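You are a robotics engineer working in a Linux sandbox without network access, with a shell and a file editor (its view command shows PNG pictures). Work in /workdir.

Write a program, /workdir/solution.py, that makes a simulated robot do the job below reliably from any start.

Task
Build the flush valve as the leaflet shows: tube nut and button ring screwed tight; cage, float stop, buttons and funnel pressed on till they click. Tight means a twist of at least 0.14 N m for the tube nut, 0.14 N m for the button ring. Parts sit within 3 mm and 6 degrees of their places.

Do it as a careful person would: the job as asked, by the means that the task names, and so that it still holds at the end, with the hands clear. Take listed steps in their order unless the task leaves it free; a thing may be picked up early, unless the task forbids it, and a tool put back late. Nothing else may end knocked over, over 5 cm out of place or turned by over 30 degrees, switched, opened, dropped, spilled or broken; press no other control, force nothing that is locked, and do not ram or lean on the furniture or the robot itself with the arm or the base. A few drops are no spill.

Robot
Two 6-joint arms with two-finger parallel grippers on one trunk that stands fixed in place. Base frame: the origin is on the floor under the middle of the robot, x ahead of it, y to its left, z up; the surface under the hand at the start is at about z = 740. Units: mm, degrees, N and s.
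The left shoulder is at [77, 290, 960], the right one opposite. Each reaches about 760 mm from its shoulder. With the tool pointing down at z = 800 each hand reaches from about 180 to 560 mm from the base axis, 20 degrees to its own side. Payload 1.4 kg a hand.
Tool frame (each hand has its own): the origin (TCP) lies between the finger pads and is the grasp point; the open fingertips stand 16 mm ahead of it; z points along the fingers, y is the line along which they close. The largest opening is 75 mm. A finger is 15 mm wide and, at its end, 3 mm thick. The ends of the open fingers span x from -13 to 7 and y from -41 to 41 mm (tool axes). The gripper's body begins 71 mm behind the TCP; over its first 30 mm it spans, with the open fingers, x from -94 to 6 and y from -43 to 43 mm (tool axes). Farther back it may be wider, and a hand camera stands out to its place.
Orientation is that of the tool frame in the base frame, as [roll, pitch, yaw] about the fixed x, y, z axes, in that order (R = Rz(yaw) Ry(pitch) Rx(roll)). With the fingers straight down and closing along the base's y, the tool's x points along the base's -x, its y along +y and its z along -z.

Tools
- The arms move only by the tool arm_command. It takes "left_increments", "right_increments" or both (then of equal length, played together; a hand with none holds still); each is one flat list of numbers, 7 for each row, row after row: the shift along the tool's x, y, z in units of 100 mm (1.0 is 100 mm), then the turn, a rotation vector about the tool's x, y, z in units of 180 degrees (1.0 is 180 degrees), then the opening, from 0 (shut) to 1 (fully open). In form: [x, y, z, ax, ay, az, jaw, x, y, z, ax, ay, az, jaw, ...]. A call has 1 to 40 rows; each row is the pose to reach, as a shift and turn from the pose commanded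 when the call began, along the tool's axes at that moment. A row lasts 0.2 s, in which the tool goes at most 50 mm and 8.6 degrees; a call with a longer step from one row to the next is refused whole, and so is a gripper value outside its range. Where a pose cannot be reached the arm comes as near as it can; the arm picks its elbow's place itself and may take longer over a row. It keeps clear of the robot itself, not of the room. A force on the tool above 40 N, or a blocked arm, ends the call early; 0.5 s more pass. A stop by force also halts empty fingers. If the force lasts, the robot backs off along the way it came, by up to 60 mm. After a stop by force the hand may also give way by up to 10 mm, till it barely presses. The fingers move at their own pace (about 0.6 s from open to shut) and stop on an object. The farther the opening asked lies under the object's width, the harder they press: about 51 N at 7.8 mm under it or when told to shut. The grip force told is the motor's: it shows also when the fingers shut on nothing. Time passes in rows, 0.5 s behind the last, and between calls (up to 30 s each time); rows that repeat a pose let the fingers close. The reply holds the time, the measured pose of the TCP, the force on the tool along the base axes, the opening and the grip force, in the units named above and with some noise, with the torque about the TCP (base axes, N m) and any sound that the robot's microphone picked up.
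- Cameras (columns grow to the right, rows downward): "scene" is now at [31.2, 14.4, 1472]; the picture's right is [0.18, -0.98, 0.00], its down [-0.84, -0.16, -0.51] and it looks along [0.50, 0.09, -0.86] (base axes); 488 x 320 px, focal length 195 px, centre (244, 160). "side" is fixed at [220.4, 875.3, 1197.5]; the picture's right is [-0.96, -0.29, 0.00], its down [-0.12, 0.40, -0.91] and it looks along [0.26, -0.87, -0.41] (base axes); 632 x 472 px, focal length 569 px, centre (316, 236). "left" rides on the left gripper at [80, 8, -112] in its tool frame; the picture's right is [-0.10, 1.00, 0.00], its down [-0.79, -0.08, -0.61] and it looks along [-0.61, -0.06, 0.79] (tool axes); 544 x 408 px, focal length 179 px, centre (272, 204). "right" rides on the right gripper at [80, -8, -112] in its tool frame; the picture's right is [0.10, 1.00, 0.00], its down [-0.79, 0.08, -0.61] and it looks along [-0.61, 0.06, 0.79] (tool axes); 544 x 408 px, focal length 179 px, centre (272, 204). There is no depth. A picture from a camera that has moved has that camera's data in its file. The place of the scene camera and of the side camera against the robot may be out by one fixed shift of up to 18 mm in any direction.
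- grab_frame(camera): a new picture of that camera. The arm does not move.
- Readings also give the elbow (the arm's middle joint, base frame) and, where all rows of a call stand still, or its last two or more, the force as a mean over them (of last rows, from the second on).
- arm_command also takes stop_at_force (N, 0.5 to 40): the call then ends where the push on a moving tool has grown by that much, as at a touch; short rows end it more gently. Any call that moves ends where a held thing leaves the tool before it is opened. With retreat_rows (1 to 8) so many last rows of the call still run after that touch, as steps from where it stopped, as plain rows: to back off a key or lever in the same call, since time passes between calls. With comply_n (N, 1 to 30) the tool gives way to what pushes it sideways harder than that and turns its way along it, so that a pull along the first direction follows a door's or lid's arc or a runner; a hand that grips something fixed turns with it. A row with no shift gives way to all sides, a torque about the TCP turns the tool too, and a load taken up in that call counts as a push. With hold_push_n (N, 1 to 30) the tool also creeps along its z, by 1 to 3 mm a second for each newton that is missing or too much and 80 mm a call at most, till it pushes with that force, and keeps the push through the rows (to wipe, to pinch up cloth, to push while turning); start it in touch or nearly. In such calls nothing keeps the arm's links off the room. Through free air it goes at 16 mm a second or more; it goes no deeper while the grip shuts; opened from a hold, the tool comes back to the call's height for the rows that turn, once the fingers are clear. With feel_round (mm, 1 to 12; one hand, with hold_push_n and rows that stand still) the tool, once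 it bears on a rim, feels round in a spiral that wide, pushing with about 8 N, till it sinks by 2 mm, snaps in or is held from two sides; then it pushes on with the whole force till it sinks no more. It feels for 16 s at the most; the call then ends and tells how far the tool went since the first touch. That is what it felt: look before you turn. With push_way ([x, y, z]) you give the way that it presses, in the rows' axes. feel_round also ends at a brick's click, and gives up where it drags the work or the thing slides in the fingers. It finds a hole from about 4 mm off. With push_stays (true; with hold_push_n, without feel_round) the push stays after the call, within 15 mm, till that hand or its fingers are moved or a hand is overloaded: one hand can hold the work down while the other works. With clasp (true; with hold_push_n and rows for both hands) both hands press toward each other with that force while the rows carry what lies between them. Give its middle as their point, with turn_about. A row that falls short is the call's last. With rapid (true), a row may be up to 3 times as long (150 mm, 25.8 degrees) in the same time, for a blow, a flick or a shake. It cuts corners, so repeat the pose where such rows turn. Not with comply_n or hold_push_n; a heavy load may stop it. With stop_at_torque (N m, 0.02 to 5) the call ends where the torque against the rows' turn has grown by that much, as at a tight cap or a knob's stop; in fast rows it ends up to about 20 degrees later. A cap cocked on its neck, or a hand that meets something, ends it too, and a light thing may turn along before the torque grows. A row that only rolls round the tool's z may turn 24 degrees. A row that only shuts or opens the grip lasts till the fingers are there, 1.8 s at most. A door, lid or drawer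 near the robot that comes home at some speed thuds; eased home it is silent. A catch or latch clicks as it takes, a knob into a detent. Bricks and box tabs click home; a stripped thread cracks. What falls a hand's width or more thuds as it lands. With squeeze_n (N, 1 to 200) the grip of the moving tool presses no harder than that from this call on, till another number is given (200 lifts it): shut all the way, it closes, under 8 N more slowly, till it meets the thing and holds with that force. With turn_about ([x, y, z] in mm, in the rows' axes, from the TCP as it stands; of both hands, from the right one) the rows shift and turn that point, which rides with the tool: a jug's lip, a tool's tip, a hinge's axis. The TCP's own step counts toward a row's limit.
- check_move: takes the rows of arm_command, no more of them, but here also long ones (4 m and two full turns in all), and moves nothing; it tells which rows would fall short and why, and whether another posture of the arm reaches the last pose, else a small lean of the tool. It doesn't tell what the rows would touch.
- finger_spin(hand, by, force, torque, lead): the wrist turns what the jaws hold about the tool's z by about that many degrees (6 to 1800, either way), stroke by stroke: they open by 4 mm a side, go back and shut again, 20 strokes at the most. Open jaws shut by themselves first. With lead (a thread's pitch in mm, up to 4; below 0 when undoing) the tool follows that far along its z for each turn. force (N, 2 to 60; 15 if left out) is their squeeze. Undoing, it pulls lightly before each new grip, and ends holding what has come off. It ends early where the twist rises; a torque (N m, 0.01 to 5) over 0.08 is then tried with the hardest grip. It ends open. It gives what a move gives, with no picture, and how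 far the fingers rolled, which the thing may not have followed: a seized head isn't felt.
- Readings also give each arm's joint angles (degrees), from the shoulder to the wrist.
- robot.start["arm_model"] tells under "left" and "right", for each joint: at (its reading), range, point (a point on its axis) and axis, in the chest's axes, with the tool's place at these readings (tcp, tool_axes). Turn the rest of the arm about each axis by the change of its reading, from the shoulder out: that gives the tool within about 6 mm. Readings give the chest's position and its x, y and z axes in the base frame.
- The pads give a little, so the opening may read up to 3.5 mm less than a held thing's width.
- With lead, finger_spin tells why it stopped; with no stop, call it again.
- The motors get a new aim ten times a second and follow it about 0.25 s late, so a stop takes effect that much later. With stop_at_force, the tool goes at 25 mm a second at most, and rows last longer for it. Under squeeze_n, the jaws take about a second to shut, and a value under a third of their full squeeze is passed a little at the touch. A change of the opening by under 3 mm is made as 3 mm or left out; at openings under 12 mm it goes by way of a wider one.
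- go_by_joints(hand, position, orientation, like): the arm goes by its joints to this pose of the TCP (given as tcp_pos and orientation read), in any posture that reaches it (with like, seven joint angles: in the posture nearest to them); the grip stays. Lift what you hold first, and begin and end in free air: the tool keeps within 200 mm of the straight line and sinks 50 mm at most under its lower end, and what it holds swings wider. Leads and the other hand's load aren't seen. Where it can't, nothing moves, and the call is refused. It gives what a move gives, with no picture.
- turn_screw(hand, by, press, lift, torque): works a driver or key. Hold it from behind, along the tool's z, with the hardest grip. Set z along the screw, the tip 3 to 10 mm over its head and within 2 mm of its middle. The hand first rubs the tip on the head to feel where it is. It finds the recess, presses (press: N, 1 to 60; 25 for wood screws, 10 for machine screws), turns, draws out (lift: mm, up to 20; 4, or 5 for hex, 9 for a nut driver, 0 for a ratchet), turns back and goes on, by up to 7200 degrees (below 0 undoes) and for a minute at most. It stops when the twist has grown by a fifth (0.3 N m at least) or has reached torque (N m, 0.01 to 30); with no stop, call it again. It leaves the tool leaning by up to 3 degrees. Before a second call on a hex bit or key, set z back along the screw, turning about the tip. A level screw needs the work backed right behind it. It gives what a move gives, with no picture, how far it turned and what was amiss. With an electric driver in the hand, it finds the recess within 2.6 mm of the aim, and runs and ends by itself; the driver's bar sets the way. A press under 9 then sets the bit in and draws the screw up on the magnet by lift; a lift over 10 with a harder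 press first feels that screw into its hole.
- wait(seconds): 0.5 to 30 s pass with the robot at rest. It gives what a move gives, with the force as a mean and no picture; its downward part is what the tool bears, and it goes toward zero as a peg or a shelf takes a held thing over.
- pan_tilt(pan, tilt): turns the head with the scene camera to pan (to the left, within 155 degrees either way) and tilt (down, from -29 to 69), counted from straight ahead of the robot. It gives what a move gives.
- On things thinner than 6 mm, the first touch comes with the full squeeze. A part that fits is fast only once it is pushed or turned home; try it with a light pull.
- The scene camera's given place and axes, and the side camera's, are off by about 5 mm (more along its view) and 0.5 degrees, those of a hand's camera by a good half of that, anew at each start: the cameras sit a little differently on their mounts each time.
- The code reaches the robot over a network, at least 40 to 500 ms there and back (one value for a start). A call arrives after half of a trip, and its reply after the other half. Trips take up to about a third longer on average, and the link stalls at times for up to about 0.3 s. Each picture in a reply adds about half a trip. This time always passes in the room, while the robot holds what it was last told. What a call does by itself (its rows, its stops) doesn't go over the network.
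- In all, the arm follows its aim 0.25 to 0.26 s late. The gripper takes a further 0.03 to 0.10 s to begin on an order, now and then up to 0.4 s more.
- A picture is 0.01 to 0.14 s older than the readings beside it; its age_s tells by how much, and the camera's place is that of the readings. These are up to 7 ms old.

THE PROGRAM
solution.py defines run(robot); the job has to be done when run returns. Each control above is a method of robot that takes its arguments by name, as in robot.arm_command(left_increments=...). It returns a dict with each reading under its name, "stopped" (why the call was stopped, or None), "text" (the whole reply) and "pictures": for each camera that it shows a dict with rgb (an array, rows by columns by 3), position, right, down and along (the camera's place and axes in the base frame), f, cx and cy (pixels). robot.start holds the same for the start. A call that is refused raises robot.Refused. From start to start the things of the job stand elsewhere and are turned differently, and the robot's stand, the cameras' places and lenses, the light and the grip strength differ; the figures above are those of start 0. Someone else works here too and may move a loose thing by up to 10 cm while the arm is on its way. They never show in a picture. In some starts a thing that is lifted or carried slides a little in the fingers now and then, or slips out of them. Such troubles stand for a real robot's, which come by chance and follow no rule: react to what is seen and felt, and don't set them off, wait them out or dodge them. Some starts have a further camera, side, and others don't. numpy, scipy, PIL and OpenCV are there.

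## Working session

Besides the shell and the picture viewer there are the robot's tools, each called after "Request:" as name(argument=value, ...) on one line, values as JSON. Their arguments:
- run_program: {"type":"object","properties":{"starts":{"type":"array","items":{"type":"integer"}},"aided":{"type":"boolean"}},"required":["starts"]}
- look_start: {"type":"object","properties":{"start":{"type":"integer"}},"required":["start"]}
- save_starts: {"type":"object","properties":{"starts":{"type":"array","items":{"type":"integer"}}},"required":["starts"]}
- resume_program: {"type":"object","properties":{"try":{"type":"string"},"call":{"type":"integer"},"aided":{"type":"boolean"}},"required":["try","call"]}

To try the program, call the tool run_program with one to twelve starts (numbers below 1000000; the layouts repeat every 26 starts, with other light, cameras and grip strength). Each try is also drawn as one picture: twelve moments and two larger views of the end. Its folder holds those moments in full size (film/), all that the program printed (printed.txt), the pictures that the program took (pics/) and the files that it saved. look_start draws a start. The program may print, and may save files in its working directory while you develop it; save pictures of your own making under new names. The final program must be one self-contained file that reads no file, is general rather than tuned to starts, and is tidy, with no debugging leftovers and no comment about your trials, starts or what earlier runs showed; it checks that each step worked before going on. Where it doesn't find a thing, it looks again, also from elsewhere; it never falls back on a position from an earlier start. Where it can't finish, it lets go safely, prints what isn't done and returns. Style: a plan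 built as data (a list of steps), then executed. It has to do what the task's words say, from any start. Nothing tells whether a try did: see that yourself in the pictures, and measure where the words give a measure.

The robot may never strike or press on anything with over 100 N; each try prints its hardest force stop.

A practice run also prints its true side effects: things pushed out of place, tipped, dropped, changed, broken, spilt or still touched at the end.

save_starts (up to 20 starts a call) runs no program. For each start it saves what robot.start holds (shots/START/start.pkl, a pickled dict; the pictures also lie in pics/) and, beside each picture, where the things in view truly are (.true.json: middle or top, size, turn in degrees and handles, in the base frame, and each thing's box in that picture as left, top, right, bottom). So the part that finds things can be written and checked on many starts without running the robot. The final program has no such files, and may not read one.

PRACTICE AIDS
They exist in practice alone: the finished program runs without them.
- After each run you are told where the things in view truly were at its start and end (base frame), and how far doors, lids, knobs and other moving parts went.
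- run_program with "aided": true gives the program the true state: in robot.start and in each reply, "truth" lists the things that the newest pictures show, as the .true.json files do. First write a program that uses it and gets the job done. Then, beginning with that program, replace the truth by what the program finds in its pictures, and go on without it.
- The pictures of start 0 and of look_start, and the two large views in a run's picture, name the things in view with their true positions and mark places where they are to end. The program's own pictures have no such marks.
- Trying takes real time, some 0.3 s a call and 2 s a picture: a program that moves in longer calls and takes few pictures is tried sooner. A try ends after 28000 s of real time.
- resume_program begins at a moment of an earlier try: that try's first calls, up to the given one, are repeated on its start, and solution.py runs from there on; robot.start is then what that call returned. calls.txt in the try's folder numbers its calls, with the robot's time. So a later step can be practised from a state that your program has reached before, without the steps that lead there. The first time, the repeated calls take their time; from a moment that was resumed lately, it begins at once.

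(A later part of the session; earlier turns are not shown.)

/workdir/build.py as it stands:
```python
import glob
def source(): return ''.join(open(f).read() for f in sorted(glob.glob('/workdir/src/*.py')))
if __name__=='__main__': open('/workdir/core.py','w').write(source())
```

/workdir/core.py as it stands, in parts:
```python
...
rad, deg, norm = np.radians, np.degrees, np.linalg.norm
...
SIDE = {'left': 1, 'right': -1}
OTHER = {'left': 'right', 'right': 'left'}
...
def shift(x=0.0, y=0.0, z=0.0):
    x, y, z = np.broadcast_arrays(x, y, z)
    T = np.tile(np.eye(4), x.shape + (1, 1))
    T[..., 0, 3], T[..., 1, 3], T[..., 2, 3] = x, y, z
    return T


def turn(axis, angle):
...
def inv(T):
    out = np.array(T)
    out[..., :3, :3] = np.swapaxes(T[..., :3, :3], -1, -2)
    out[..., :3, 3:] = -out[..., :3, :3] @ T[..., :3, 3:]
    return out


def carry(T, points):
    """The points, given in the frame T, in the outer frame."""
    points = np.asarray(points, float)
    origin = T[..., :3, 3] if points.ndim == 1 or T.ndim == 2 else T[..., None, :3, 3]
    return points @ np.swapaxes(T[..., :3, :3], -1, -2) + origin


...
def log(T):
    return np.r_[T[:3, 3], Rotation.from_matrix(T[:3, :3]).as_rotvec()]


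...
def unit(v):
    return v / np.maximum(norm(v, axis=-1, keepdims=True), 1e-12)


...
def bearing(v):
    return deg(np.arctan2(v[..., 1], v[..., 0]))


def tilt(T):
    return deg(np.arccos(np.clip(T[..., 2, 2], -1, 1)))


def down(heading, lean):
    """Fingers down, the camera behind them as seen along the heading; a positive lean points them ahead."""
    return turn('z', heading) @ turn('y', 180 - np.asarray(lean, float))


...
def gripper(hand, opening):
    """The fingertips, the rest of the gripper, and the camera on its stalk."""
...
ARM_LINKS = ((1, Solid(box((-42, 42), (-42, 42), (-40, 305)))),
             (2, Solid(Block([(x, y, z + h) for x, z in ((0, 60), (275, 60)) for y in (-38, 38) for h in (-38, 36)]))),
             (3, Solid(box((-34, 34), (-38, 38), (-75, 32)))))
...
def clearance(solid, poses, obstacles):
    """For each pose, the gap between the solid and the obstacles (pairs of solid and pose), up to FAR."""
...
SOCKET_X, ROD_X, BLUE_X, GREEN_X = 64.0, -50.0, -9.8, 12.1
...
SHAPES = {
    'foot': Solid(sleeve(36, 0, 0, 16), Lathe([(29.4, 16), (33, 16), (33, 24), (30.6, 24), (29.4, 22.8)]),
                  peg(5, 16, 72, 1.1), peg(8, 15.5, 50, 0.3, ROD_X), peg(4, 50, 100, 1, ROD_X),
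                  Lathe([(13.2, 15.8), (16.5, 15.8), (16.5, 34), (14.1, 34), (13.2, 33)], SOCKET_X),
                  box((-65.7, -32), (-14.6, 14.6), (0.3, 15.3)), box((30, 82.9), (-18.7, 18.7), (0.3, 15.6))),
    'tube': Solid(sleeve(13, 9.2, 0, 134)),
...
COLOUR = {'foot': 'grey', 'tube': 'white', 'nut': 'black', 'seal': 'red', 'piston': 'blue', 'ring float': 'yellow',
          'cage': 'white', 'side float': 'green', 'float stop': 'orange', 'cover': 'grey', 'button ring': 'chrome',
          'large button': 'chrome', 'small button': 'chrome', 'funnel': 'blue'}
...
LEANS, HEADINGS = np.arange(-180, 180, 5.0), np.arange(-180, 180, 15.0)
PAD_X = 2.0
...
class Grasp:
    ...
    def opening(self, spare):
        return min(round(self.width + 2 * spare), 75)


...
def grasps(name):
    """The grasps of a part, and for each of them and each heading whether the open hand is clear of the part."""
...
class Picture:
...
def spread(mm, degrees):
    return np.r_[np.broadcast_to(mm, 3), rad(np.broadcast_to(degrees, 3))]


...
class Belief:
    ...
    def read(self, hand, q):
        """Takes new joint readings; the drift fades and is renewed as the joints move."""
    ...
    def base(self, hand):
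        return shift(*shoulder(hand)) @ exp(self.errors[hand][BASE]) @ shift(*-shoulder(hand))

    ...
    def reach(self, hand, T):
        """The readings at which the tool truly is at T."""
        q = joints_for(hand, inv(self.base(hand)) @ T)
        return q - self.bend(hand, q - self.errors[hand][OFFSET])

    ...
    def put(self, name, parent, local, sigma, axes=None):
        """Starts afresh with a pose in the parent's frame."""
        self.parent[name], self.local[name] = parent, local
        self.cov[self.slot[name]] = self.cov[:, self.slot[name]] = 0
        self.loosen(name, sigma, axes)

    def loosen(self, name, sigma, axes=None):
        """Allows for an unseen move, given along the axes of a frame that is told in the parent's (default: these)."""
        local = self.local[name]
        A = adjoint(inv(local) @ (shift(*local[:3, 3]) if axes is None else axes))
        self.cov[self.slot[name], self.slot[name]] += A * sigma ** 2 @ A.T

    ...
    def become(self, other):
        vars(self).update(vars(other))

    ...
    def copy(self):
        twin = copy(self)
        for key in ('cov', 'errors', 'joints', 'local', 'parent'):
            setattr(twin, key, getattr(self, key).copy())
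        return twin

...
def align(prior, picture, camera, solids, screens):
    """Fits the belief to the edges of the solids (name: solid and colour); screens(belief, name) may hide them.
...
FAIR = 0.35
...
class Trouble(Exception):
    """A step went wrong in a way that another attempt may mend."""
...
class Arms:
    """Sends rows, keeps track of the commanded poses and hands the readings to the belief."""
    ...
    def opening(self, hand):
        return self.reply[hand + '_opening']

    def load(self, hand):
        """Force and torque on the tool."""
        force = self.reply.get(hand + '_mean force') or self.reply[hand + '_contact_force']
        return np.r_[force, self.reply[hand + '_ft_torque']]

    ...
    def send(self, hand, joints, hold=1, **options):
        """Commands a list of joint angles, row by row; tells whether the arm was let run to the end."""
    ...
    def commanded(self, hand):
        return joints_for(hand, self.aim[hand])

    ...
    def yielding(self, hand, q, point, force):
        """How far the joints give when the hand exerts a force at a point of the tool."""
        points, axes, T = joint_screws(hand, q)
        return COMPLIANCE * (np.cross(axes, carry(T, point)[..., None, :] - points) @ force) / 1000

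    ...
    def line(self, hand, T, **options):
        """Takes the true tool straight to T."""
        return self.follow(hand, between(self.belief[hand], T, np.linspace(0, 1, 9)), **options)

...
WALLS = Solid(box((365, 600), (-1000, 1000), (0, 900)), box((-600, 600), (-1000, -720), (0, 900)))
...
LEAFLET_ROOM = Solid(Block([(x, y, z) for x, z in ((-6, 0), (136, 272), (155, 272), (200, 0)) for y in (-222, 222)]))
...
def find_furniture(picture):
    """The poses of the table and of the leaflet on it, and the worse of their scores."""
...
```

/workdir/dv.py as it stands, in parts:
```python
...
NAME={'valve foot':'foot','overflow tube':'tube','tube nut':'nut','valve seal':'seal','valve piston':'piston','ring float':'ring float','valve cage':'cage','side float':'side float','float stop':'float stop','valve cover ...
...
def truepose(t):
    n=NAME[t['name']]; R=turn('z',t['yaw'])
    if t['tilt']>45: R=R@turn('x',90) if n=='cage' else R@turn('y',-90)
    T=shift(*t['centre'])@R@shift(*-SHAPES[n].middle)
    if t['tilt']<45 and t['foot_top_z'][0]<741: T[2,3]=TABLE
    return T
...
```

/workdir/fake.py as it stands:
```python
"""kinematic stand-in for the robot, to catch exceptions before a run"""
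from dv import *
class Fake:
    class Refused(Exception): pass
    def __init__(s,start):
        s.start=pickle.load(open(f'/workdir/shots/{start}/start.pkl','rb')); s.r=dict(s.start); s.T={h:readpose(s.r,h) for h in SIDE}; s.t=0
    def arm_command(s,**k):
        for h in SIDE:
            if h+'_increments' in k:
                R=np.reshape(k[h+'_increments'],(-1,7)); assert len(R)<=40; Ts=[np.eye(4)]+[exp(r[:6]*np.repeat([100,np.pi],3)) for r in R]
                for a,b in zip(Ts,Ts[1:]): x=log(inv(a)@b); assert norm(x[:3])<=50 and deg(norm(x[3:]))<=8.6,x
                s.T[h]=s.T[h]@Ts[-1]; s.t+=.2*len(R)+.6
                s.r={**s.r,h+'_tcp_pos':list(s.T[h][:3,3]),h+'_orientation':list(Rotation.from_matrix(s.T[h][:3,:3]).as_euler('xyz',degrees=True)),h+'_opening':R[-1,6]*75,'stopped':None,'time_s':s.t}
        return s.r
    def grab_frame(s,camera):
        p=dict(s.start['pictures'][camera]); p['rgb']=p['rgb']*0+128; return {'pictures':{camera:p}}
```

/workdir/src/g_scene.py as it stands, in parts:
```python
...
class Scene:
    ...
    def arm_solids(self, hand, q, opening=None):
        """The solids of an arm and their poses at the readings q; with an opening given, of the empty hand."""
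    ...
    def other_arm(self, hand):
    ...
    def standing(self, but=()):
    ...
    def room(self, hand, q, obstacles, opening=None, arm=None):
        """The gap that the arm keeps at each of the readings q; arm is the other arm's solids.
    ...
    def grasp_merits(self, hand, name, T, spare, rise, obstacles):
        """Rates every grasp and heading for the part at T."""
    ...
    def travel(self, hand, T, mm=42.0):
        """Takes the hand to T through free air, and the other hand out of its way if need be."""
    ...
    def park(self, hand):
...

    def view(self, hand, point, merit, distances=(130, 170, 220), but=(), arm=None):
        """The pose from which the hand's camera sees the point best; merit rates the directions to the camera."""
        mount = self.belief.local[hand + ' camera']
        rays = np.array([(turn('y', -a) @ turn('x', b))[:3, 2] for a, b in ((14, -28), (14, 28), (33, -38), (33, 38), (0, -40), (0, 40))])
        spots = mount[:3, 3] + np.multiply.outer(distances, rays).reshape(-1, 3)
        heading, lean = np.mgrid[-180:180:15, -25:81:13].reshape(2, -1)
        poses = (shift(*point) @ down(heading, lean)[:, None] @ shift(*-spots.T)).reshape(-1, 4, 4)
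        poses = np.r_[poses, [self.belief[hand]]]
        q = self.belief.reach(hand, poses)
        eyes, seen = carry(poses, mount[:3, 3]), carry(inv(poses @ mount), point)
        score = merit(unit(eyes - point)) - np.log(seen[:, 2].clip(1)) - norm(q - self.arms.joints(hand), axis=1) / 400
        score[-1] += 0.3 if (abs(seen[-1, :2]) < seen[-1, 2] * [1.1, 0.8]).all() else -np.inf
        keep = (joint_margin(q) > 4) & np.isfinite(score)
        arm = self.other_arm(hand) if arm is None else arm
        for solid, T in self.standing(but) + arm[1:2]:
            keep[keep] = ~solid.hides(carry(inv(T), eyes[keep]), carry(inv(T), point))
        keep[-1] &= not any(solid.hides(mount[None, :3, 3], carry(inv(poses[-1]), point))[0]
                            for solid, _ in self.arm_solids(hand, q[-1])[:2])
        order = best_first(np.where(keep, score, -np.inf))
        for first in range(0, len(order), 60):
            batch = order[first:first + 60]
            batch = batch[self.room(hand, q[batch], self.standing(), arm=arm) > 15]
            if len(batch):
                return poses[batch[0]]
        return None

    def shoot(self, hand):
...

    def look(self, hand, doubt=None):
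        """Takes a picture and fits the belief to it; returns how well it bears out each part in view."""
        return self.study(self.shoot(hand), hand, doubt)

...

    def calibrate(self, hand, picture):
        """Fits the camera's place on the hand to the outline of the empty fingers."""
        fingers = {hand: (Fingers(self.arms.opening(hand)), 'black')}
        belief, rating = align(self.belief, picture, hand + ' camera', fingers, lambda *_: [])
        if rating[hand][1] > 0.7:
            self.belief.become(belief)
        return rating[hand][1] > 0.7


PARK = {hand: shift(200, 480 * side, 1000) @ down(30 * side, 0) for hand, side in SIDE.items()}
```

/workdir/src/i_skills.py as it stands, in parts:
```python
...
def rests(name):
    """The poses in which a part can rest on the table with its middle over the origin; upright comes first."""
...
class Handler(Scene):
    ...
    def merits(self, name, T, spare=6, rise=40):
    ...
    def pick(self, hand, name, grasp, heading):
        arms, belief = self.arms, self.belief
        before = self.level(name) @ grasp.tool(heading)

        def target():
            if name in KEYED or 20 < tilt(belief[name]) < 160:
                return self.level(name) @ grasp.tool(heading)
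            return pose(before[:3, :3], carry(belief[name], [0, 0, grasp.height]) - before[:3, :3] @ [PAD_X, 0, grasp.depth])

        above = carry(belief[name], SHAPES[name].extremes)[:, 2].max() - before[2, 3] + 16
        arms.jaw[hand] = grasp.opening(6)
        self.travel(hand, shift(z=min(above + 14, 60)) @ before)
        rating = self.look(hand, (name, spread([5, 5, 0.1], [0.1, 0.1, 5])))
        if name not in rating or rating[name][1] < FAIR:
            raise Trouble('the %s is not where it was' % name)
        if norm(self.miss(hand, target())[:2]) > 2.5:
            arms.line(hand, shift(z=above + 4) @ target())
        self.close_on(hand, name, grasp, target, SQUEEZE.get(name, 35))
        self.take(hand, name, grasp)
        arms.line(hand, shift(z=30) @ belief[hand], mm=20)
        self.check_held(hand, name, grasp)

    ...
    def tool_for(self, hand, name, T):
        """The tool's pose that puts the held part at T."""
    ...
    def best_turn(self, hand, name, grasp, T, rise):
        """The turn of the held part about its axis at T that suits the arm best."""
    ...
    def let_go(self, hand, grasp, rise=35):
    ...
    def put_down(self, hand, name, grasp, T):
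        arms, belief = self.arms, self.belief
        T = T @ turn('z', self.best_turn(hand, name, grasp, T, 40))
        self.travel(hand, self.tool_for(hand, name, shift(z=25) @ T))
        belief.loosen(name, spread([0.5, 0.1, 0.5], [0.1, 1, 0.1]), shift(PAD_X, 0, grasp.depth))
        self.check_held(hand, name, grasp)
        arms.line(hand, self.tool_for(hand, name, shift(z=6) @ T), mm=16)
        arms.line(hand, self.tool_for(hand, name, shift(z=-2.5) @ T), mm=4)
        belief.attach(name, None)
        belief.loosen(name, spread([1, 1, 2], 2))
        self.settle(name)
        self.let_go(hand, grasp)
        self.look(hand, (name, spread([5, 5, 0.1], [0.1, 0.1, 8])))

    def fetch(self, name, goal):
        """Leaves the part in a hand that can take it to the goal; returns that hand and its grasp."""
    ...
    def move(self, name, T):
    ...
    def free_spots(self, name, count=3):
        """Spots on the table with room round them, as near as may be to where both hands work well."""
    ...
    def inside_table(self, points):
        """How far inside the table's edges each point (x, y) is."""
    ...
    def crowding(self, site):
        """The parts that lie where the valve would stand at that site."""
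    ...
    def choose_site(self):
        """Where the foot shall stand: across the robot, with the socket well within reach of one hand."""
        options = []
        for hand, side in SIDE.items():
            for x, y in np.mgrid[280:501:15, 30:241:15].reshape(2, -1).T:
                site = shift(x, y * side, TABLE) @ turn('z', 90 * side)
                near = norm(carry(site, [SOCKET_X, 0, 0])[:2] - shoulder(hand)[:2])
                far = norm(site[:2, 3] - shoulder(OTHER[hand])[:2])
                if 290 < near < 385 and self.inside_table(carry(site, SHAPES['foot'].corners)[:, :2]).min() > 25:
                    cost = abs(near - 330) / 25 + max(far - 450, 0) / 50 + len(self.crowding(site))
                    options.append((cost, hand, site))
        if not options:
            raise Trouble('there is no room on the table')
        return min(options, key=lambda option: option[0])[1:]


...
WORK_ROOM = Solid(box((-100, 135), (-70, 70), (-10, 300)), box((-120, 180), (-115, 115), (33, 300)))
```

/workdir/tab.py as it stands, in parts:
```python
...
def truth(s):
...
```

View /workdir/v/a.png

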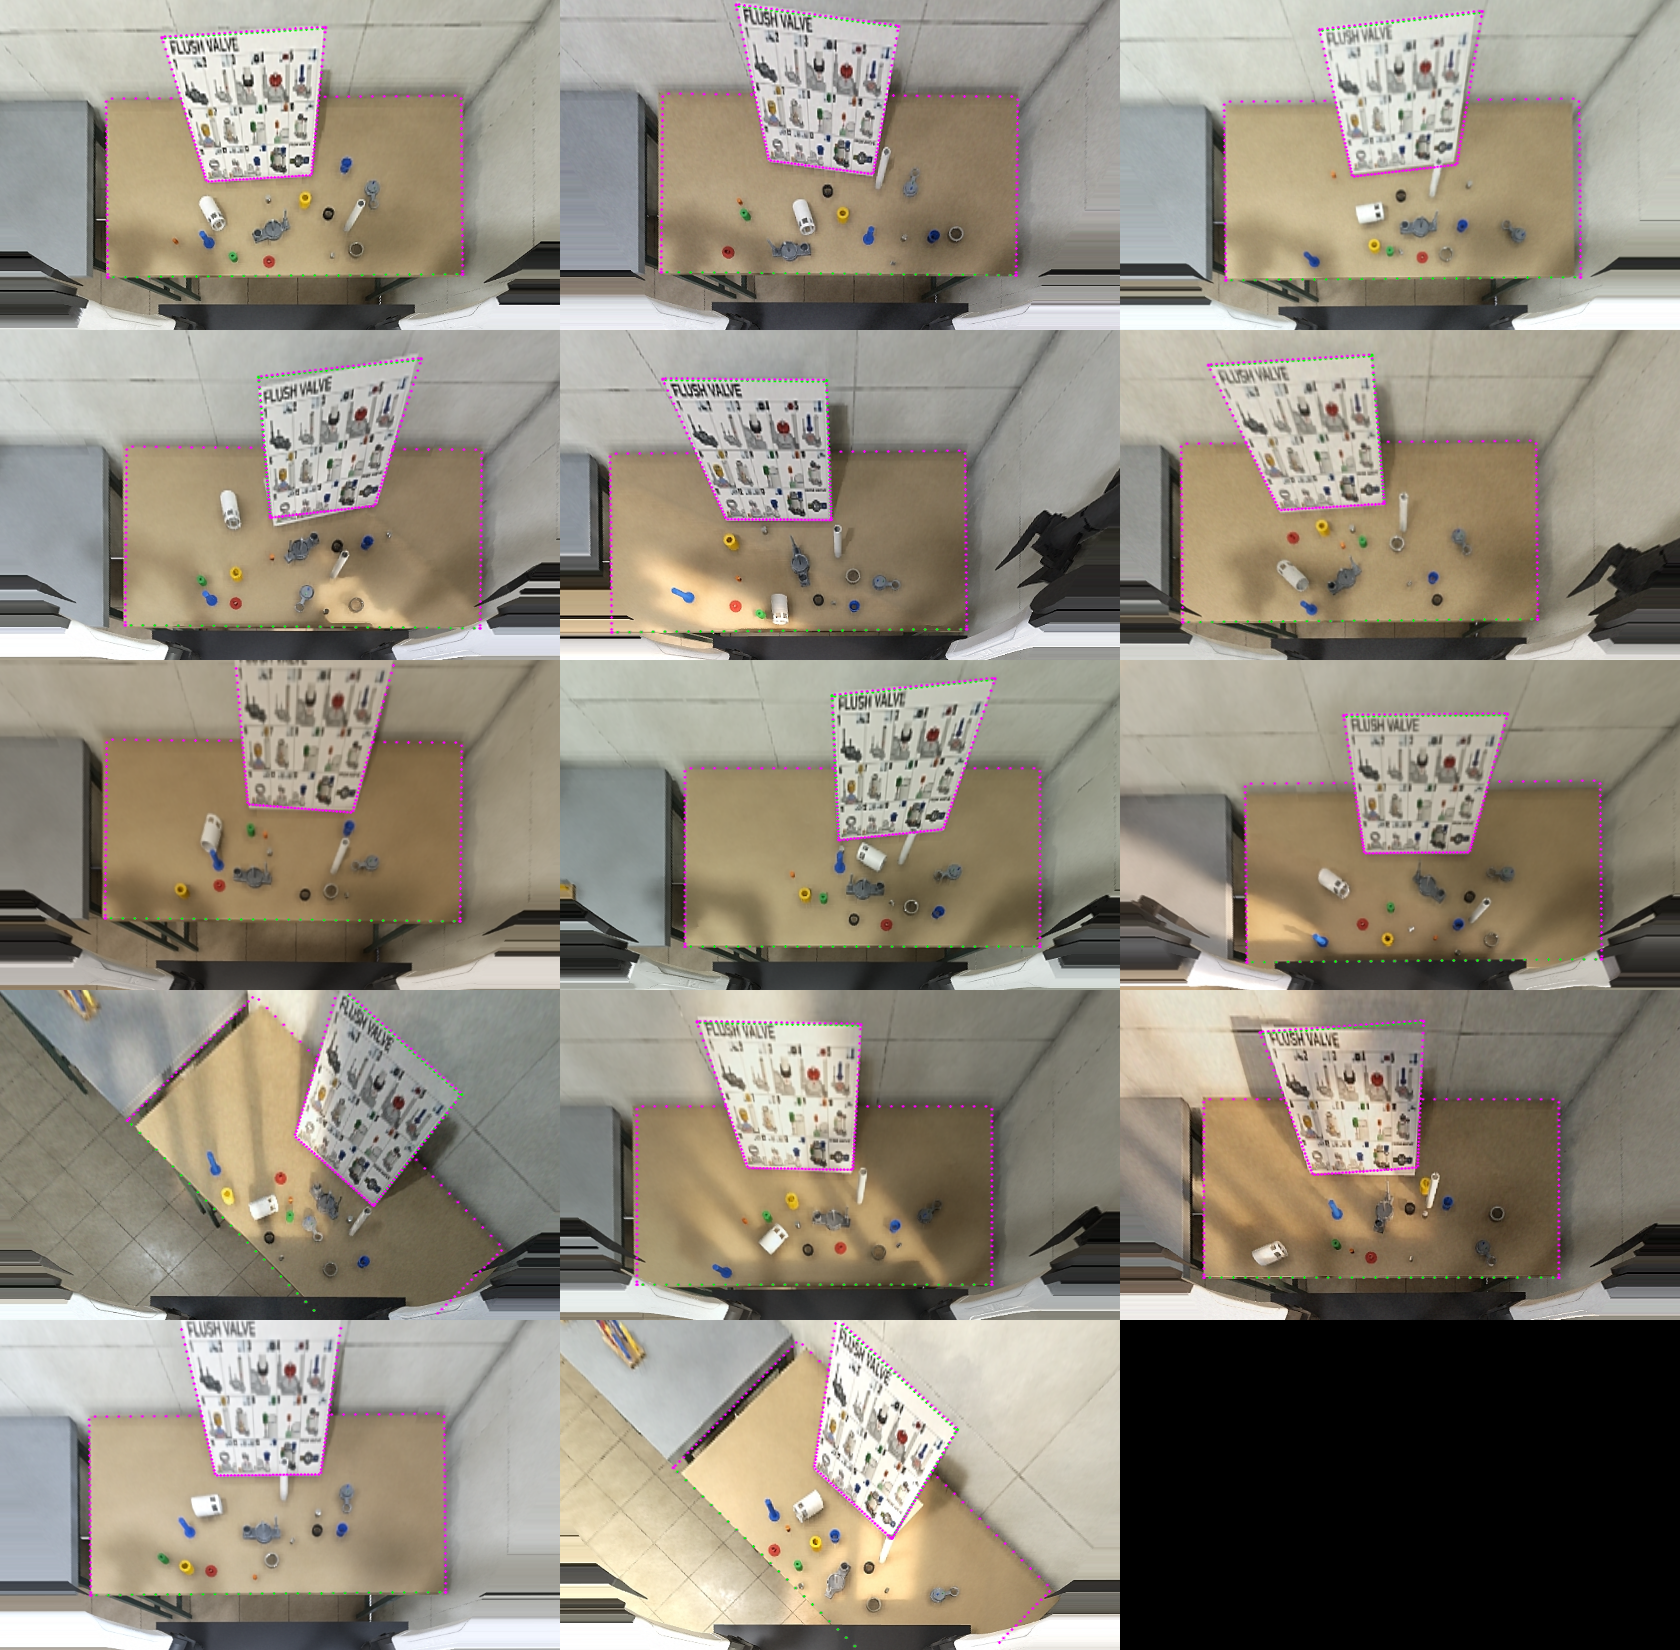

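```bash
cd /workdir && head -5 runs/011_start5/calls.txt | cut -c1-200; tail -2 runs/011_start5/calls.txt | cut -c1-200; ls runs/011_start5 runs/011_start5/pics | head -20; python3 -c "
import pickle
s=pickle.load(open('shots/5/start.pkl','rb')); print(s.keys()); print(s['text'][:1500])"
```

```text
1 2.8 s arm_command
2 4.7 s arm_command
3 6.9 s arm_command
4 7.0 s grab_frame
5 9.4 s arm_command
121 204.1 s grab_frame
122 207.8 s arm_command
runs/011_start5:
calls.txt
close.pkl
film
film.png
log.txt
pics
printed.txt
solution.py

runs/011_start5/pics:
000_left.json
000_left.png
000_right.json
000_right.png
000_scene.json
000_scene.png
000_side.json
000_side.png
005_left.json
dict_keys(['stopped', 'text', 'time_s', 'left_tcp_pos', 'left_orientation', 'left_contact_force', 'left_ft_torque', 'left_opening', 'left_gripper_force', 'left_joint angles', 'left_elbow', 'right_tcp_pos', 'right_orientation', 'right_contact_force', 'right_ft_torque', 'right_opening', 'right_gripper_force', 'right_joint angles', 'right_elbow', 'chest position', 'chest axes', 'head pan, tilt', 'pictures', 'arm_model'])
time_s: 0.0
left_tcp_pos: [338.7, 202.4, 963.3]
left_orientation: [-179.5, 0.1, -180.0]
left_contact_force: [0.1, -0.3, 0.3]
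left_ft_torque: [-0.04, 0.0, -0.03]
left_opening: 74.9
left_gripper_force: 0.1
left_joint angles: [16.6, 14.1, 0.0, 92.5, 73.2, 89.5, 16.6]
left_elbow: [141.0, 276.0, 1215.9]
right_tcp_pos: [276.9, -439.3, 961.7]
right_orientation: [-179.0, -0.2, 179.8]
right_contact_force: [0.3, -0.3, -0.1]
right_ft_torque: [-0.01, 0.03, 0.02]
right_opening: 74.9
right_gripper_force: 0.0
right_joint angles: [-27.6, 5.1, 0.0, 103.5, 71.2, 90.9, -27.4]
right_elbow: [97.9, -319.8, 1223.1]
chest position: [0.1, 0.2, 960.2]
chest axes: [[1.0, -0.0002, 0.0], [0.0002, 1.0, 0.0], [0.0, 0.0, 1.0]]
head pan, tilt: [6.3, 55.0]
```

```bash
cd /workdir && python3 - <<'EOF'
import re
p='src/g_scene.py'; s=open(p).read()
a=s.index("    def look(self, hand, doubt=None):"); b=s.index("    def calibrate(")
s=s[:a]+'''    def look(self, hand, *doubts):
        """Takes a picture and fits the belief to it; returns how well it bears out each part in view."""
        return self.study(self.shoot(hand), hand, *doubts)

    def study(self, picture, hand, *doubts):
        """For doubts, each a part and a spread, it also tries whether these parts have moved by so much."""
        solids = {name: (SHAPES[name], COLOUR[name]) for name in self.parts()}
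        own, other = gripper(hand, round(self.arms.opening(hand)))[:2], self.other_arm(hand)
        other = other[:3] + other[-len(ARM_LINKS):]

        @lru_cache(maxsize=1)
        def placed(belief):
            return {name: (SHAPES[name], belief[name]) for name in solids}, [(solid, belief[hand]) for solid in own]

        def screens(belief, name):
            parts, fingers = placed(belief)
            return [v for n, v in parts.items() if n != name] + fingers + other

        belief, rating = align(self.belief, picture, hand + ' camera', solids, screens)
        doubts = [doubt for doubt in doubts if doubt[0] in rating and rating[doubt[0]][1] < 0.7]
        if doubts:
            loose = self.belief.copy()
            for doubt in doubts:
                loose.loosen(*doubt)
            loose, second = align(loose, picture, hand + ' camera', solids, screens)
            if any(second[name][1] > max(rating[name][1] + 0.12, FAIR) for name, *_ in doubts if name in second):
                belief, rating = loose, second
        self.belief.become(belief)
        return rating

'''+s[b:]
s=s.replace('''    def view(self, hand, point''','''    def make_way(self, hand, poses, opening=None):
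        """Parks the other hand if it is near where this one is going to work."""
        if self.room(hand, self.belief.reach(hand, poses), [], opening, self.other_arm(hand)).min() < 3:
            self.park(OTHER[hand])
        elif min(clearance(solid, T, self.other_arm(hand)).min()
                 for solid, T in self.arm_solids(hand, self.belief.reach(hand, poses), opening)) < 20:
            self.park(OTHER[hand])

    def view(self, hand, point''')
s=s.replace('''        if self.room(hand, self.belief.reach(hand, poses), [], opening, self.other_arm(hand)).min() < 3:
            self.park(OTHER[hand])
        elif min(clearance(solid, T, self.other_arm(hand)).min()
                 for solid, T in self.arm_solids(hand, self.belief.reach(hand, poses), opening)) < 20:
''','''        solids = self.arm_solids(hand, self.belief.reach(hand, np.array(poses)), opening)
        if min(clearance(solid, T, self.other_arm(hand)).min() for solid, T in solids) < 20:
''')
open(p,'w').write(s)
p='src/i_skills.py'; s=open(p).read()
s=s.replace('''        arms.jaw[hand] = grasp.opening(6)
        self.travel(hand, shift(z=min(above + 14, 60)) @ before)''','''        arms.jaw[hand] = grasp.opening(6)
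        self.make_way(hand, [before, shift(z=40) @ before], grasp.opening(6))
        self.travel(hand, shift(z=min(above + 14, 60)) @ before)''')
s=s.replace('''        self.travel(hand, self.tool_for(hand, name, shift(z=25) @ T))
''','''        self.make_way(hand, [self.tool_for(hand, name, T)])
        self.travel(hand, self.tool_for(hand, name, shift(z=25) @ T))
''')
s=s.replace('''                if 290 < near < 385 and self.inside_table(carry(site, SHAPES['foot'].corners)[:, :2]).min() > 25:
''','''                if (290 < near < 385 and self.inside_table(carry(site, SHAPES['foot'].corners)[:, :2]).min() > 25
                        and clearance(WORK_ROOM, site[None], self.fixtures)[0] > 0):
''')
open(p,'w').write(s)
EOF
cat > src/j_build.py <<'EOF'


# ---------------------------------------------------------------- building

@dataclass(frozen=True)
class Fit:
    """A part, the part on which it sits, and its seat (x, z) there.

    stops are the heights over the seat at which it meets something, each with the play that it has there.
    """
    part: str
    base: str
    seat: tuple
    stops: tuple
    finish: str = 'rest'


SHOVED = ('foot', spread([4, 4, 0.1], [0.3, 0.3, 5]))


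class Builder(Handler):
    """Puts parts together."""

    def seat(self, fit, height=0.0):
        T = self.belief[fit.base] @ shift(fit.seat[0], 0, fit.seat[1] + height)
        if fit.part == 'cover':
            T = T @ turn('z', bearing(carry(inv(T) @ self.belief['tube'], [0, 0, 130])))
        return T

    def offset(self, fit):
        """The part's pose seen from its seat."""
        return inv(self.seat(fit)) @ self.belief[fit.part]

    def stray(self, fit):
        """How far the part's mouth, or the cover's eye, is aside from where it has to pass."""
        points = np.array([[0, 0, 0]] + [[SOCKET_X, 0, 8]] * (fit.part == 'cover'))
        return norm((carry(self.offset(fit), points) - points)[:, :2], axis=1).max()

    def watch(self, hand, fit, poses):
        """Puts the other hand's camera where it sees the joint from the side, across this hand's own view."""
        viewer, belief = OTHER[hand], self.belief
        point = self.seat(fit, fit.stops[-1][0] + 4)[:3, 3]
        own = unit((carry(poses[-1], belief.local[hand + ' camera'][:3, 3]) - point)[:2])
        arm = [solid for T in poses for solid in self.arm_solids(hand, belief.reach(hand, T))]

        def merit(towards):
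            across = abs(unit(towards[:, :2]) @ [own[1], -own[0]])
            return 1.5 * across.clip(0, 0.8) - 1.5 * (abs(towards[:, 2] - 0.3) - 0.12).clip(0)

        T = self.view(viewer, point, merit, but=[fit.base], arm=arm)
        if T is None:
            self.make_way(hand, poses)
        elif norm(log(inv(T) @ belief[viewer])) > 1e-3:
            self.travel(viewer, T)
        return T is not None

    def inspect(self, hand, fit, grasp, watched):
        slid = fit.part, spread([3, 0.2, 3], [0.5, 5, 1]), shift(PAD_X, 0, grasp.depth)
        return [self.look(camera, slid, SHOVED) for camera in [hand] + [OTHER[hand]] * watched]

    def jostle(self, fit, grasp):
        """Allows for what a touch between the parts may have done."""
        self.belief.loosen('foot', spread([0.7, 0.7, 0.02], [0.05, 0.05, 0.7]))
        self.belief.loosen(fit.part, spread([0.3, 0.05, 0.3], [0.3, 1, 0.2]), shift(PAD_X, 0, grasp.depth))

    def bring_on(self, hand, fit, grasp):
        """Lowers the held part past each of its stops."""
        arms, belief = self.arms, self.belief
        top = fit.stops[0][0]
        spin = turn('z', self.best_turn(hand, fit.part, grasp, self.seat(fit), top + 15))

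        def tool(height, aside=(0, 0)):
            return self.tool_for(hand, fit.part, self.seat(fit, height) @ shift(*aside) @ spin)

        self.make_way(hand, [tool(top + 15)])
        self.travel(hand, tool(top + 15))
        watched = self.watch(hand, fit, [tool(0), tool(top + 15)])
        belief.loosen(fit.part, spread([0.5, 0.1, 0.5], [0.1, 1, 0.1]), shift(PAD_X, 0, grasp.depth))
        self.inspect(hand, fit, grasp, watched)
        for height, play in fit.stops:
            threaded = fit.finish == 'screw' and height == fit.stops[-1][0]
            for attempt in range(6):
                for _ in range(3):
                    arms.line(hand, tool(height + 3.5), mm=8)
                    self.inspect(hand, fit, grasp, watched)
                    if self.stray(fit) < 0.6 * play:
                        break
                arms.line(hand, tool(height - 7.5), mm=2.5, hold=2)
                self.jostle(fit, grasp)
                if threaded or self.offset(fit)[2, 3] < height - 3:
                    break
                self.inspect(hand, fit, grasp, watched)
            else:
                raise Trouble('the %s does not go on' % fit.part)
        if fit.finish == 'rest':
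            arms.line(hand, tool(-2), mm=6, hold=2)
            self.jostle(fit, grasp)
        self.inspect(hand, fit, grasp, watched)
        return watched

    def press(self, hand, fit):
        """Presses the held part home, harder and harder till it clicks."""
        arms = self.arms
        q, point, last = arms.commanded(hand), self.belief.local[fit.part][:3, 3], 0
        arms.heard = ''
        for force in (8, 15, 22, 28, 33, 37):
            arms.send(hand, [q + arms.yielding(hand, q, point, [0, 0, -f]) for f in np.linspace(last, force, 3)[1:]], hold=2)
            last = force
            if 'click' in arms.heard:
                break
        arms.send(hand, [q + arms.yielding(hand, q, point, [0, 0, -f]) for f in np.linspace(last, 0, 4)[1:]])
        return 'click' in arms.heard

    def leave(self, hand, fit, grasp):
        """Lets go of a part that is on its base."""
        belief = self.belief
        local = inv(belief[fit.base]) @ belief[fit.part]
        height = self.offset(fit)[2, 3]
        belief.put(fit.part, fit.base, shift(fit.seat[0], 0, fit.seat[1] + height) @ turn('z', bearing(local[:2, 0])),
                   spread([0.4, 0.4, 2], 1))
        self.let_go(hand, grasp, rise=25)

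    def stroke(self, hand, fit):
        """The grasp and the range of headings, clockwise, that give the longest turn on the part where it is."""
        T = self.belief[fit.part]
        merit = self.grasp_merits(hand, fit.part, T, 4, 10, self.standing([fit.part]))
        every, best = grasps(fit.part)[0], (0, None, 0, 0)
        for k in np.flatnonzero(np.isfinite(merit).sum(1) > 1):
            q = self.belief.reach(hand, T @ every[k].tool(HEADINGS))
            for first in range(len(HEADINGS)):
                worth, i = 0, first
                while np.isfinite(merit[k, i]) and abs(q[i] - q[min(i + 1, first)]).max() < 40 and first - i < 12:
                    worth, i = worth + 1 / (1 - 0.2 * merit[k, i]), i - 1
                if worth > best[0]:
                    best = worth, every[k], HEADINGS[first], 15 * (first - i - 1)
        return best[1:]

    def fit(self, fit):
        hand, grasp = self.fetch(fit.part, lambda: self.merits(fit.part, self.seat(fit), 4, fit.stops[0][0] + 15))
        watched = self.bring_on(hand, fit, grasp)
        if fit.finish == 'click':
            self.press(hand, fit)
        self.leave(hand, fit, grasp)
        for camera in [hand] + [OTHER[hand]] * watched:
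            self.look(camera, SHOVED)
        return hand


PLAN = [
    Fit('tube', 'foot', (SOCKET_X, 16), ((18, 1.1),)),
    Fit('nut', 'tube', (0, 8), ((126, 3), (116, 1), (10, 1)), 'screw'),
    Fit('seal', 'foot', (0, 16), ((56, 1.4),)),
    Fit('piston', 'foot', (0, 30), ((42, 1.4),)),
    Fit('ring float', 'piston', (0, 4), ((64, 2),)),
    Fit('cage', 'foot', (0, 16), ((82, 4), (8, 1.5)), 'click'),
    Fit('side float', 'foot', (ROD_X, 50), ((50, 1.4),)),
    Fit('float stop', 'foot', (ROD_X, 90), ((10, 1.6),), 'click'),
    Fit('cover', 'cage', (0, 92), ((34, 1.4), (8, 2))),
    Fit('button ring', 'cover', (0, 14), ((8, 0.8),), 'screw'),
    Fit('small button', 'cover', (GREEN_X, 22), ((9, 1.5),), 'click'),
    Fit('large button', 'cover', (BLUE_X, 22), ((9, 1.5),), 'click'),
    Fit('funnel', 'tube', (0, 124), ((10, 1),), 'click'),
]
EOF
cat > harness.py <<'EOF'
"""dev harness: logging, overlays, checkpoints"""
from dv import *
import traceback,functools,tab
class Logged:
    def __init__(s,robot,n=0): s.r=robot; s.n=n; s.start=robot.start; s.Refused=robot.Refused; s.t=0; s.truth={}; s.last=robot.start
    def __getattr__(s,k):
        if k.startswith('__') or k=='r': raise AttributeError(k)
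        f=getattr(s.r,k)
        def g(**a):
            s.n+=1; r=f(**a); s.t=r.get('time_s',s.t); s.last=r
            if r.get('truth'): s.truth={NAME.get(t['name'],t['name']):t for t in r['truth']}
            if k!='grab_frame':
                extra=[l for l in r['text'].split('\n') if l.strip() and not l.startswith(('left_','right_','time_s','chest ','head pan'))]
                h='left' if 'left_increments' in a or a.get('hand')=='left' else 'right'
                o={x:y for x,y in a.items() if 'incr' not in x}
                P('    #%d %s %s rows %d'%(s.n,k[:3],h[0],len(a.get(h+'_increments',[]))//7),o or '',r.get(h+'_tcp_pos'),'F',r.get(h+'_mean force') or r.get(h+'_contact_force'),'M',r.get(h+'_ft_torque'),'jaw',r.get(h+'_opening'),r.get(h+'_gripper_force'),r['stopped'] or '',' | '.join(extra)[:400])
            return r
        return g
LOG=[None,None]
def P(*a):
    if LOG[0] is None: LOG[0]=open('log.txt','w')
    print('%6.1f'%(LOG[1].t if LOG[1] else 0),*a,file=LOG[0],flush=True)
def short(v):
    if isinstance(v,np.ndarray) and v.shape==(4,4): return 'T(%.0f,%.0f,%.0f;yaw %.0f tilt %.0f)'%(*v[:3,3],bearing(v[:2,0]),tilt(v))
    if isinstance(v,Fit): return v.part
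    if isinstance(v,Grasp): return 'G(h%g l%g)'%(v.height,v.lean)
    if isinstance(v,(tuple,list)): return '('+','.join(short(x) for x in v)[:150]+')'
    if callable(v) or isinstance(v,dict): return '.'
    if isinstance(v,float): return '%.2f'%v
    return str(v)
def traced(cls,names):
    for n in names:
        if not hasattr(cls,n): continue
        def mk(n,f):
            @functools.wraps(f)
            def g(self,*a,**k):
                t=time.process_time(); P('>',n,*map(short,a)); r=f(self,*a,**k)
                if r is not None or time.process_time()-t>3: P('<',n,short(r),'cpu %.1f'%(time.process_time()-t))
                return r
            return g
        setattr(cls,n,mk(n,getattr(cls,n)))
TOP=[c for c in vars(core).values() if isinstance(c,type) and issubclass(c,Scene)][-1]
class Dev(TOP):
    focus=None
    def study(self,picture,hand,*doubts):
        t=time.process_time(); before=self.belief.copy(); R=super().study(picture,hand,*doubts); B=self.belief; n=self.robot.n
        os.makedirs('ov',exist_ok=True)
        P('  look',hand[0],'#%d'%n,' '.join('%s%s:%d'%(k[:2],k[-2:],100*q) for k,(e,q) in R.items()),'cpu %.1f'%(time.process_time()-t))
        f=doubts[0][0] if doubts else None
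        f=self.focus.part if self.focus and (f=='foot' or f is None) else f
        if f in B:
            extra=''
            if self.focus and self.focus.part==f and norm(self.offset(self.focus)[:2,3])<15:
                O=self.offset(self.focus); extra='seat off %s tilt %s'%(O[:3,3].round(2),deg(O[:2,2]).round(1))
            if B.parent[f] in SIDE: extra+=' in hand %s'%B.local[f][:3,3].round(1)
            P('      ',f,short(B[f]),'moved',(B[f]-before[f])[:3,3].round(1) if f in before else '',extra,'| foot',short(B['foot']) if 'foot' in B else '')
        pickle.dump(dict(shot=dict(f=picture.focal,cx=picture.centre[0]+.5,cy=picture.centre[1]+.5,rgb=picture.rgb.astype(np.uint8),right=picture.stated[:3,0],down=picture.stated[:3,1],along=picture.stated[:3,2],position=picture.stated[:3,3]),
            hand=hand,focus=f,before=small(before),after=small(B,0),doubts=doubts,openings={h:self.arms.opening(h) for h in SIDE},truth=self.robot.truth,rating={k:q for k,(e,q) in R.items()}),open('ov/%04d.pkl'%n,'wb'))
        return R
    def save(self,tag):
        d={k:v for k,v in vars(self).items() if k not in('robot','arms')}; a={k:v for k,v in vars(self.arms).items() if k!='robot'}; a['reply']={k:v for k,v in a['reply'].items() if k!='pictures'}
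        pickle.dump((d,a,self.robot.n),open('ck_%s.pkl'%tag.replace(' ','_'),'wb')); P('== checkpoint',tag,'call',self.robot.n)
def small(B,cov=1):
    B=B.copy(); B.cov=B.cov if cov else None; return B
traced(Dev,'fit fetch next_move pick put_down move travel watch bring_on press leave screw stroke choose_site close_on park survey search hold_foot regrip clear_away recover'.split())
def begin(robot,ck=None):
    if ck:
        d,a,n=pickle.load(open(ck,'rb')); R=Logged(robot,n); LOG[1]=R; S=Dev.__new__(Dev); vars(S).update(d); S.robot=R; S.arms=Arms.__new__(Arms); vars(S.arms).update(a); S.arms.robot=R; return S
    R=Logged(robot); LOG[1]=R; return Dev(R)
def number(): return int(os.getcwd().split('start')[-1])
def quick_start(S,start):
    B=S.belief
    for n,t in tab.truth(start).items():
        if n in NAME: B.put(NAME[n],None,truepose(t),spread([1,1,.1],[.1,.1,1]) if t['tilt']<45 else spread([1,1,.5],[2,2,2]))
    for h in SIDE: P('cal',S.calibrate(h,Picture(S.robot.start['pictures'][h])))
    for h in SIDE: S.travel(h,PARK[h])
    S.robot.pan_tilt(pan=0,tilt=58)
    S.table,leaf,sc=find_furniture(S.shoot('scene')); S.fixtures=[(WALLS,S.table),(LEAFLET_ROOM,leaf)]
    for h in SIDE:
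        s=SIDE[h]
        for x,y,z,hd,ln in [(300,280,940,-10,0),(400,60,940,-10,25)]:
            S.travel(h,shift(x,y*s,z)@down(hd*s,ln)); pic=S.shoot(h); P('cal',S.calibrate(h,pic),B.local[h+' camera'][:3,3]); S.study(pic,h)
        S.park(h)
EOF
cat > solution.py <<'EOF'
import sys; sys.path.insert(0,'/workdir')
from harness import *
def run(robot):
    S=begin(robot); B=S.belief
    try:
        quick_start(S,number())
        hand,S.site=S.choose_site()
        for n in S.crowding(S.site):
            S.move(n,shift(*S.free_spots(n)[0])@rests(n)[0])
        S.move('foot',S.site); S.save('foot')
        for fit in PLAN[:2]:
            S.focus=fit; S.fit(fit); S.save(fit.part)
    except Exception: P(traceback.format_exc()); print(traceback.format_exc()[-600:])
EOF
cat > tfake.py <<'EOF'
import sys,os
os.makedirs('/tmp/fk/x_start'+sys.argv[1],exist_ok=True); os.chdir('/tmp/fk/x_start'+sys.argv[1]); sys.path.insert(0,'/workdir')
from harness import *
from fake import Fake
import harness,solution
st=int(sys.argv[1])
class F(Fake):
    def pan_tilt(s,**k): return s.r
    def wait(s,**k): return s.r
    def grab_frame(s,camera):
        if camera=='scene':
            return {'pictures':{'scene':[x for x in pickle.load(open(glob.glob('/workdir/runs/00[89]_start%d/shots.pkl'%st)[0],'rb')) if x['cam']=='scene'][0]}}
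        return super().grab_frame(camera)
    def arm_command(s,**k):
        r=super().arm_command(**k)
        for h in SIDE:
            if h+'_increments' in k and r[h+'_opening']<.1: r[h+'_opening']=W[0]
        return r
W=[0]
old=Dev.close_on
def co(self,hand,name,grasp,*a): W[0]=grasp.width-1; return old(self,hand,name,grasp,*a)
Dev.close_on=co
def study(self,*a): return {n:(None,.9) for n in self.parts()}
Dev.study=study
solution.run(F(st))
EOF
time python3 tfake.py 5; grep -v '#' /tmp/fk/x_start5/log.txt | cut -c1-200 | tail -70
```

```text
fit, [tool(0), tool(top + 15)])
  File "/workdir/harness.py", line 37, in g
    t=time.process_time(); P('>',n,*map(short,a)); r=f(self,*a,**k)
                                                     ~^^^^^^^^^^^^^
  File "/workdir/core.py", line 1576, in watch
    T = self.view(viewer, point, merit, but=[fit.base], arm=arm)
  File "/workdir/core.py", line 1191, in view
    score[-1] += 0.3 if (abs(seen[-1, :2]) < seen[-1, 2] * [1.1, 0.8]).all() else -np.inf
                                             ~~~~~~~~~~~~^~~~~~~~~~~~
TypeError: can't multiply sequence by non-int of type 'numpy.float64'

   0.0 cal False
   0.0 cal False
   0.0 > travel left T(200,480,1000;yaw -150 tilt 180)
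   2.6 > travel right T(200,-480,1000;yaw 150 tilt 180)
   4.6 > travel left T(300,280,940;yaw 170 tilt 180)
   6.8 cal False [  78.21    7.24 -110.4 ]
   6.8 > travel left T(400,60,940;yaw 170 tilt 155)
   9.0 cal False [  78.21    7.24 -110.4 ]
   9.0 > park left
   9.0 > travel left T(200,480,1000;yaw -150 tilt 180)
  12.6 > travel right T(300,-280,940;yaw -170 tilt 180)
  14.8 cal False [  80.27   -7.72 -111.  ]
  14.8 > travel right T(400,-60,940;yaw -170 tilt 155)
  17.0 cal False [  80.27   -7.72 -111.  ]
  17.0 > park right
  17.0 > travel right T(200,-480,1000;yaw 150 tilt 180)
  20.6 > choose_site
  20.6 < choose_site (right,T(370,-105,740;yaw -90 tilt 0)) cpu 0.3
  20.6 > move foot T(370,-105,740;yaw -90 tilt 0)
  20.6 > fetch foot .
  20.6 > next_move foot .
  20.6 < next_move (left,G(h50 l25),-45.00,None) cpu 0.1
  20.6 > pick left foot G(h50 l25) -45.00
  20.6 > travel left T(539,71,854;yaw -136 tilt 155)
  24.6 > close_on left foot G(h50 l25) . 35
  28.6 < fetch (left,G(h50 l25)) cpu 1.2
  28.6 > put_down left foot G(h50 l25) T(370,-105,740;yaw -90 tilt 0)
  28.6 > travel left T(370,-105,818;yaw 45 tilt 155)
  41.0 == checkpoint foot call 29
  41.0 > fit tube
  41.0 > fetch tube .
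  41.0 > next_move tube .
  41.0 < next_move (right,G(h108 l60),75.00,None) cpu 0.2
  41.0 > pick right tube G(h108 l60) 75.00
  41.0 > park left
  41.0 > travel left T(200,480,1000;yaw -150 tilt 180)
  46.6 > travel right T(686,-11,904;yaw -161 tilt 120)
  51.6 > close_on right tube G(h108 l60) . 35
  55.6 < fetch (right,G(h108 l60)) cpu 0.8
  55.6 > bring_on right tube G(h108 l60)
  55.6 > travel right T(367,-176,901;yaw -110 tilt 120)
  58.6 > watch right tube (T(367,-176,868;yaw -110 tilt 120),T(367,-176,901;yaw -110 tilt 120))
  58.6 Traceback (most recent call last):
  File "/workdir/solution.py", line 12, in run
    S.focus=fit; S.fit(fit); S.save(fit.part)
                 ~~~~~^^^^^
  File "/workdir/harness.py", line 37, in g
    t=time.process_time(); P('>',n,*map(short,a)); r=f(self,*a,**k)
                                                     ~^^^^^^^^^^^^^
  File "/workdir/core.py", line 1666, in fit
    watched = self.bring_on(hand, fit, grasp)
  File "/workdir/harness.py", line 37, in g
    t=time.process_time(); P('>',n,*map(short,a)); r=f(self,*a,**k)
                                                     ~^^^^^^^^^^^^^
  File "/workdir/core.py", line 1603, in bring_on
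    watched = self.watch(hand, fit, [tool(0), tool(top + 15)])
  File "/workdir/harness.py", line 37, in g
    t=time.process_time(); P('>',n,*map(short,a)); r=f(self,*a,**k)
                                                     ~^^^^^^^^^^^^^
  File "/workdir/core.py", line 1576, in watch
    T = self.view(viewer, point, merit, but=[fit.base], arm=arm)
  File "/workdir/core.py", line 1191, in view
    score[-1] += 0.3 if (abs(seen[-1, :2]) < seen[-1, 2] * [1.1, 0.8]).all() else -np.inf
                                             ~~~~~~~~~~~~^~~~~~~~~~~~
TypeError: can't multiply sequence by non-int of type 'numpy.float64'

real	0m6.514s
user	0m6.010s
sys	0m0.164s
```

```bash
cd /workdir && sed -i 's/(abs(seen\[-1, :2\]) < seen\[-1, 2\] \* \[1.1, 0.8\]).all()/(abs(seen[-1, :2]) \/ [1.1, 0.8] < seen[-1, 2]).all()/' src/g_scene.py && sed -i 's/PLAN\[:2\]/PLAN[:N]/; s/^def run/N=2\ndef run/' solution.py && sed -i 's/^solution.run/solution.N=13; solution.run/' tfake.py && time python3 tfake.py 5; grep -v '#' /tmp/fk/x_start5/log.txt | grep -E 'next_move \(|Error|Trouble|watch (True|False)|line [0-9]' | cut -c1-200 | tail -70
```

```text
                                                   ~^^^^^^^^^^^^^
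  File "/workdir/core.py", line 1463, in fetch
    hand, grasp, heading, stage = self.next_move(name, goal())
                                  ~~~~~~~~~~~~~~^^^^^^^^^^^^^^
  File "/workdir/harness.py", line 37, in g
    t=time.process_time(); P('>',n,*map(short,a)); r=f(self,*a,**k)
                                                     ~^^^^^^^^^^^^^
  File "/workdir/core.py", line 1368, in next_move
    raise Trouble('no grasp brings the %s nearer to its place' % name)
core.Trouble: no grasp brings the seal nearer to its place

  20.6 < next_move (left,G(h50 l25),-45.00,None) cpu 0.1
  41.0 < next_move (right,G(h108 l60),75.00,None) cpu 0.2
  68.6 < watch True cpu 2.5
  86.2 < next_move (right,G(h9.5 l-25),60.00,None) cpu 0.3
 113.8 < watch True cpu 0.1
  File "/workdir/solution.py", line 13, in run
  File "/workdir/harness.py", line 37, in g
  File "/workdir/core.py", line 1665, in fit
  File "/workdir/harness.py", line 37, in g
  File "/workdir/core.py", line 1463, in fetch
  File "/workdir/harness.py", line 37, in g
  File "/workdir/core.py", line 1368, in next_move
    raise Trouble('no grasp brings the %s nearer to its place' % name)
core.Trouble: no grasp brings the seal nearer to its place
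real	0m10.843s
user	0m10.349s
sys	0m0.091s
```

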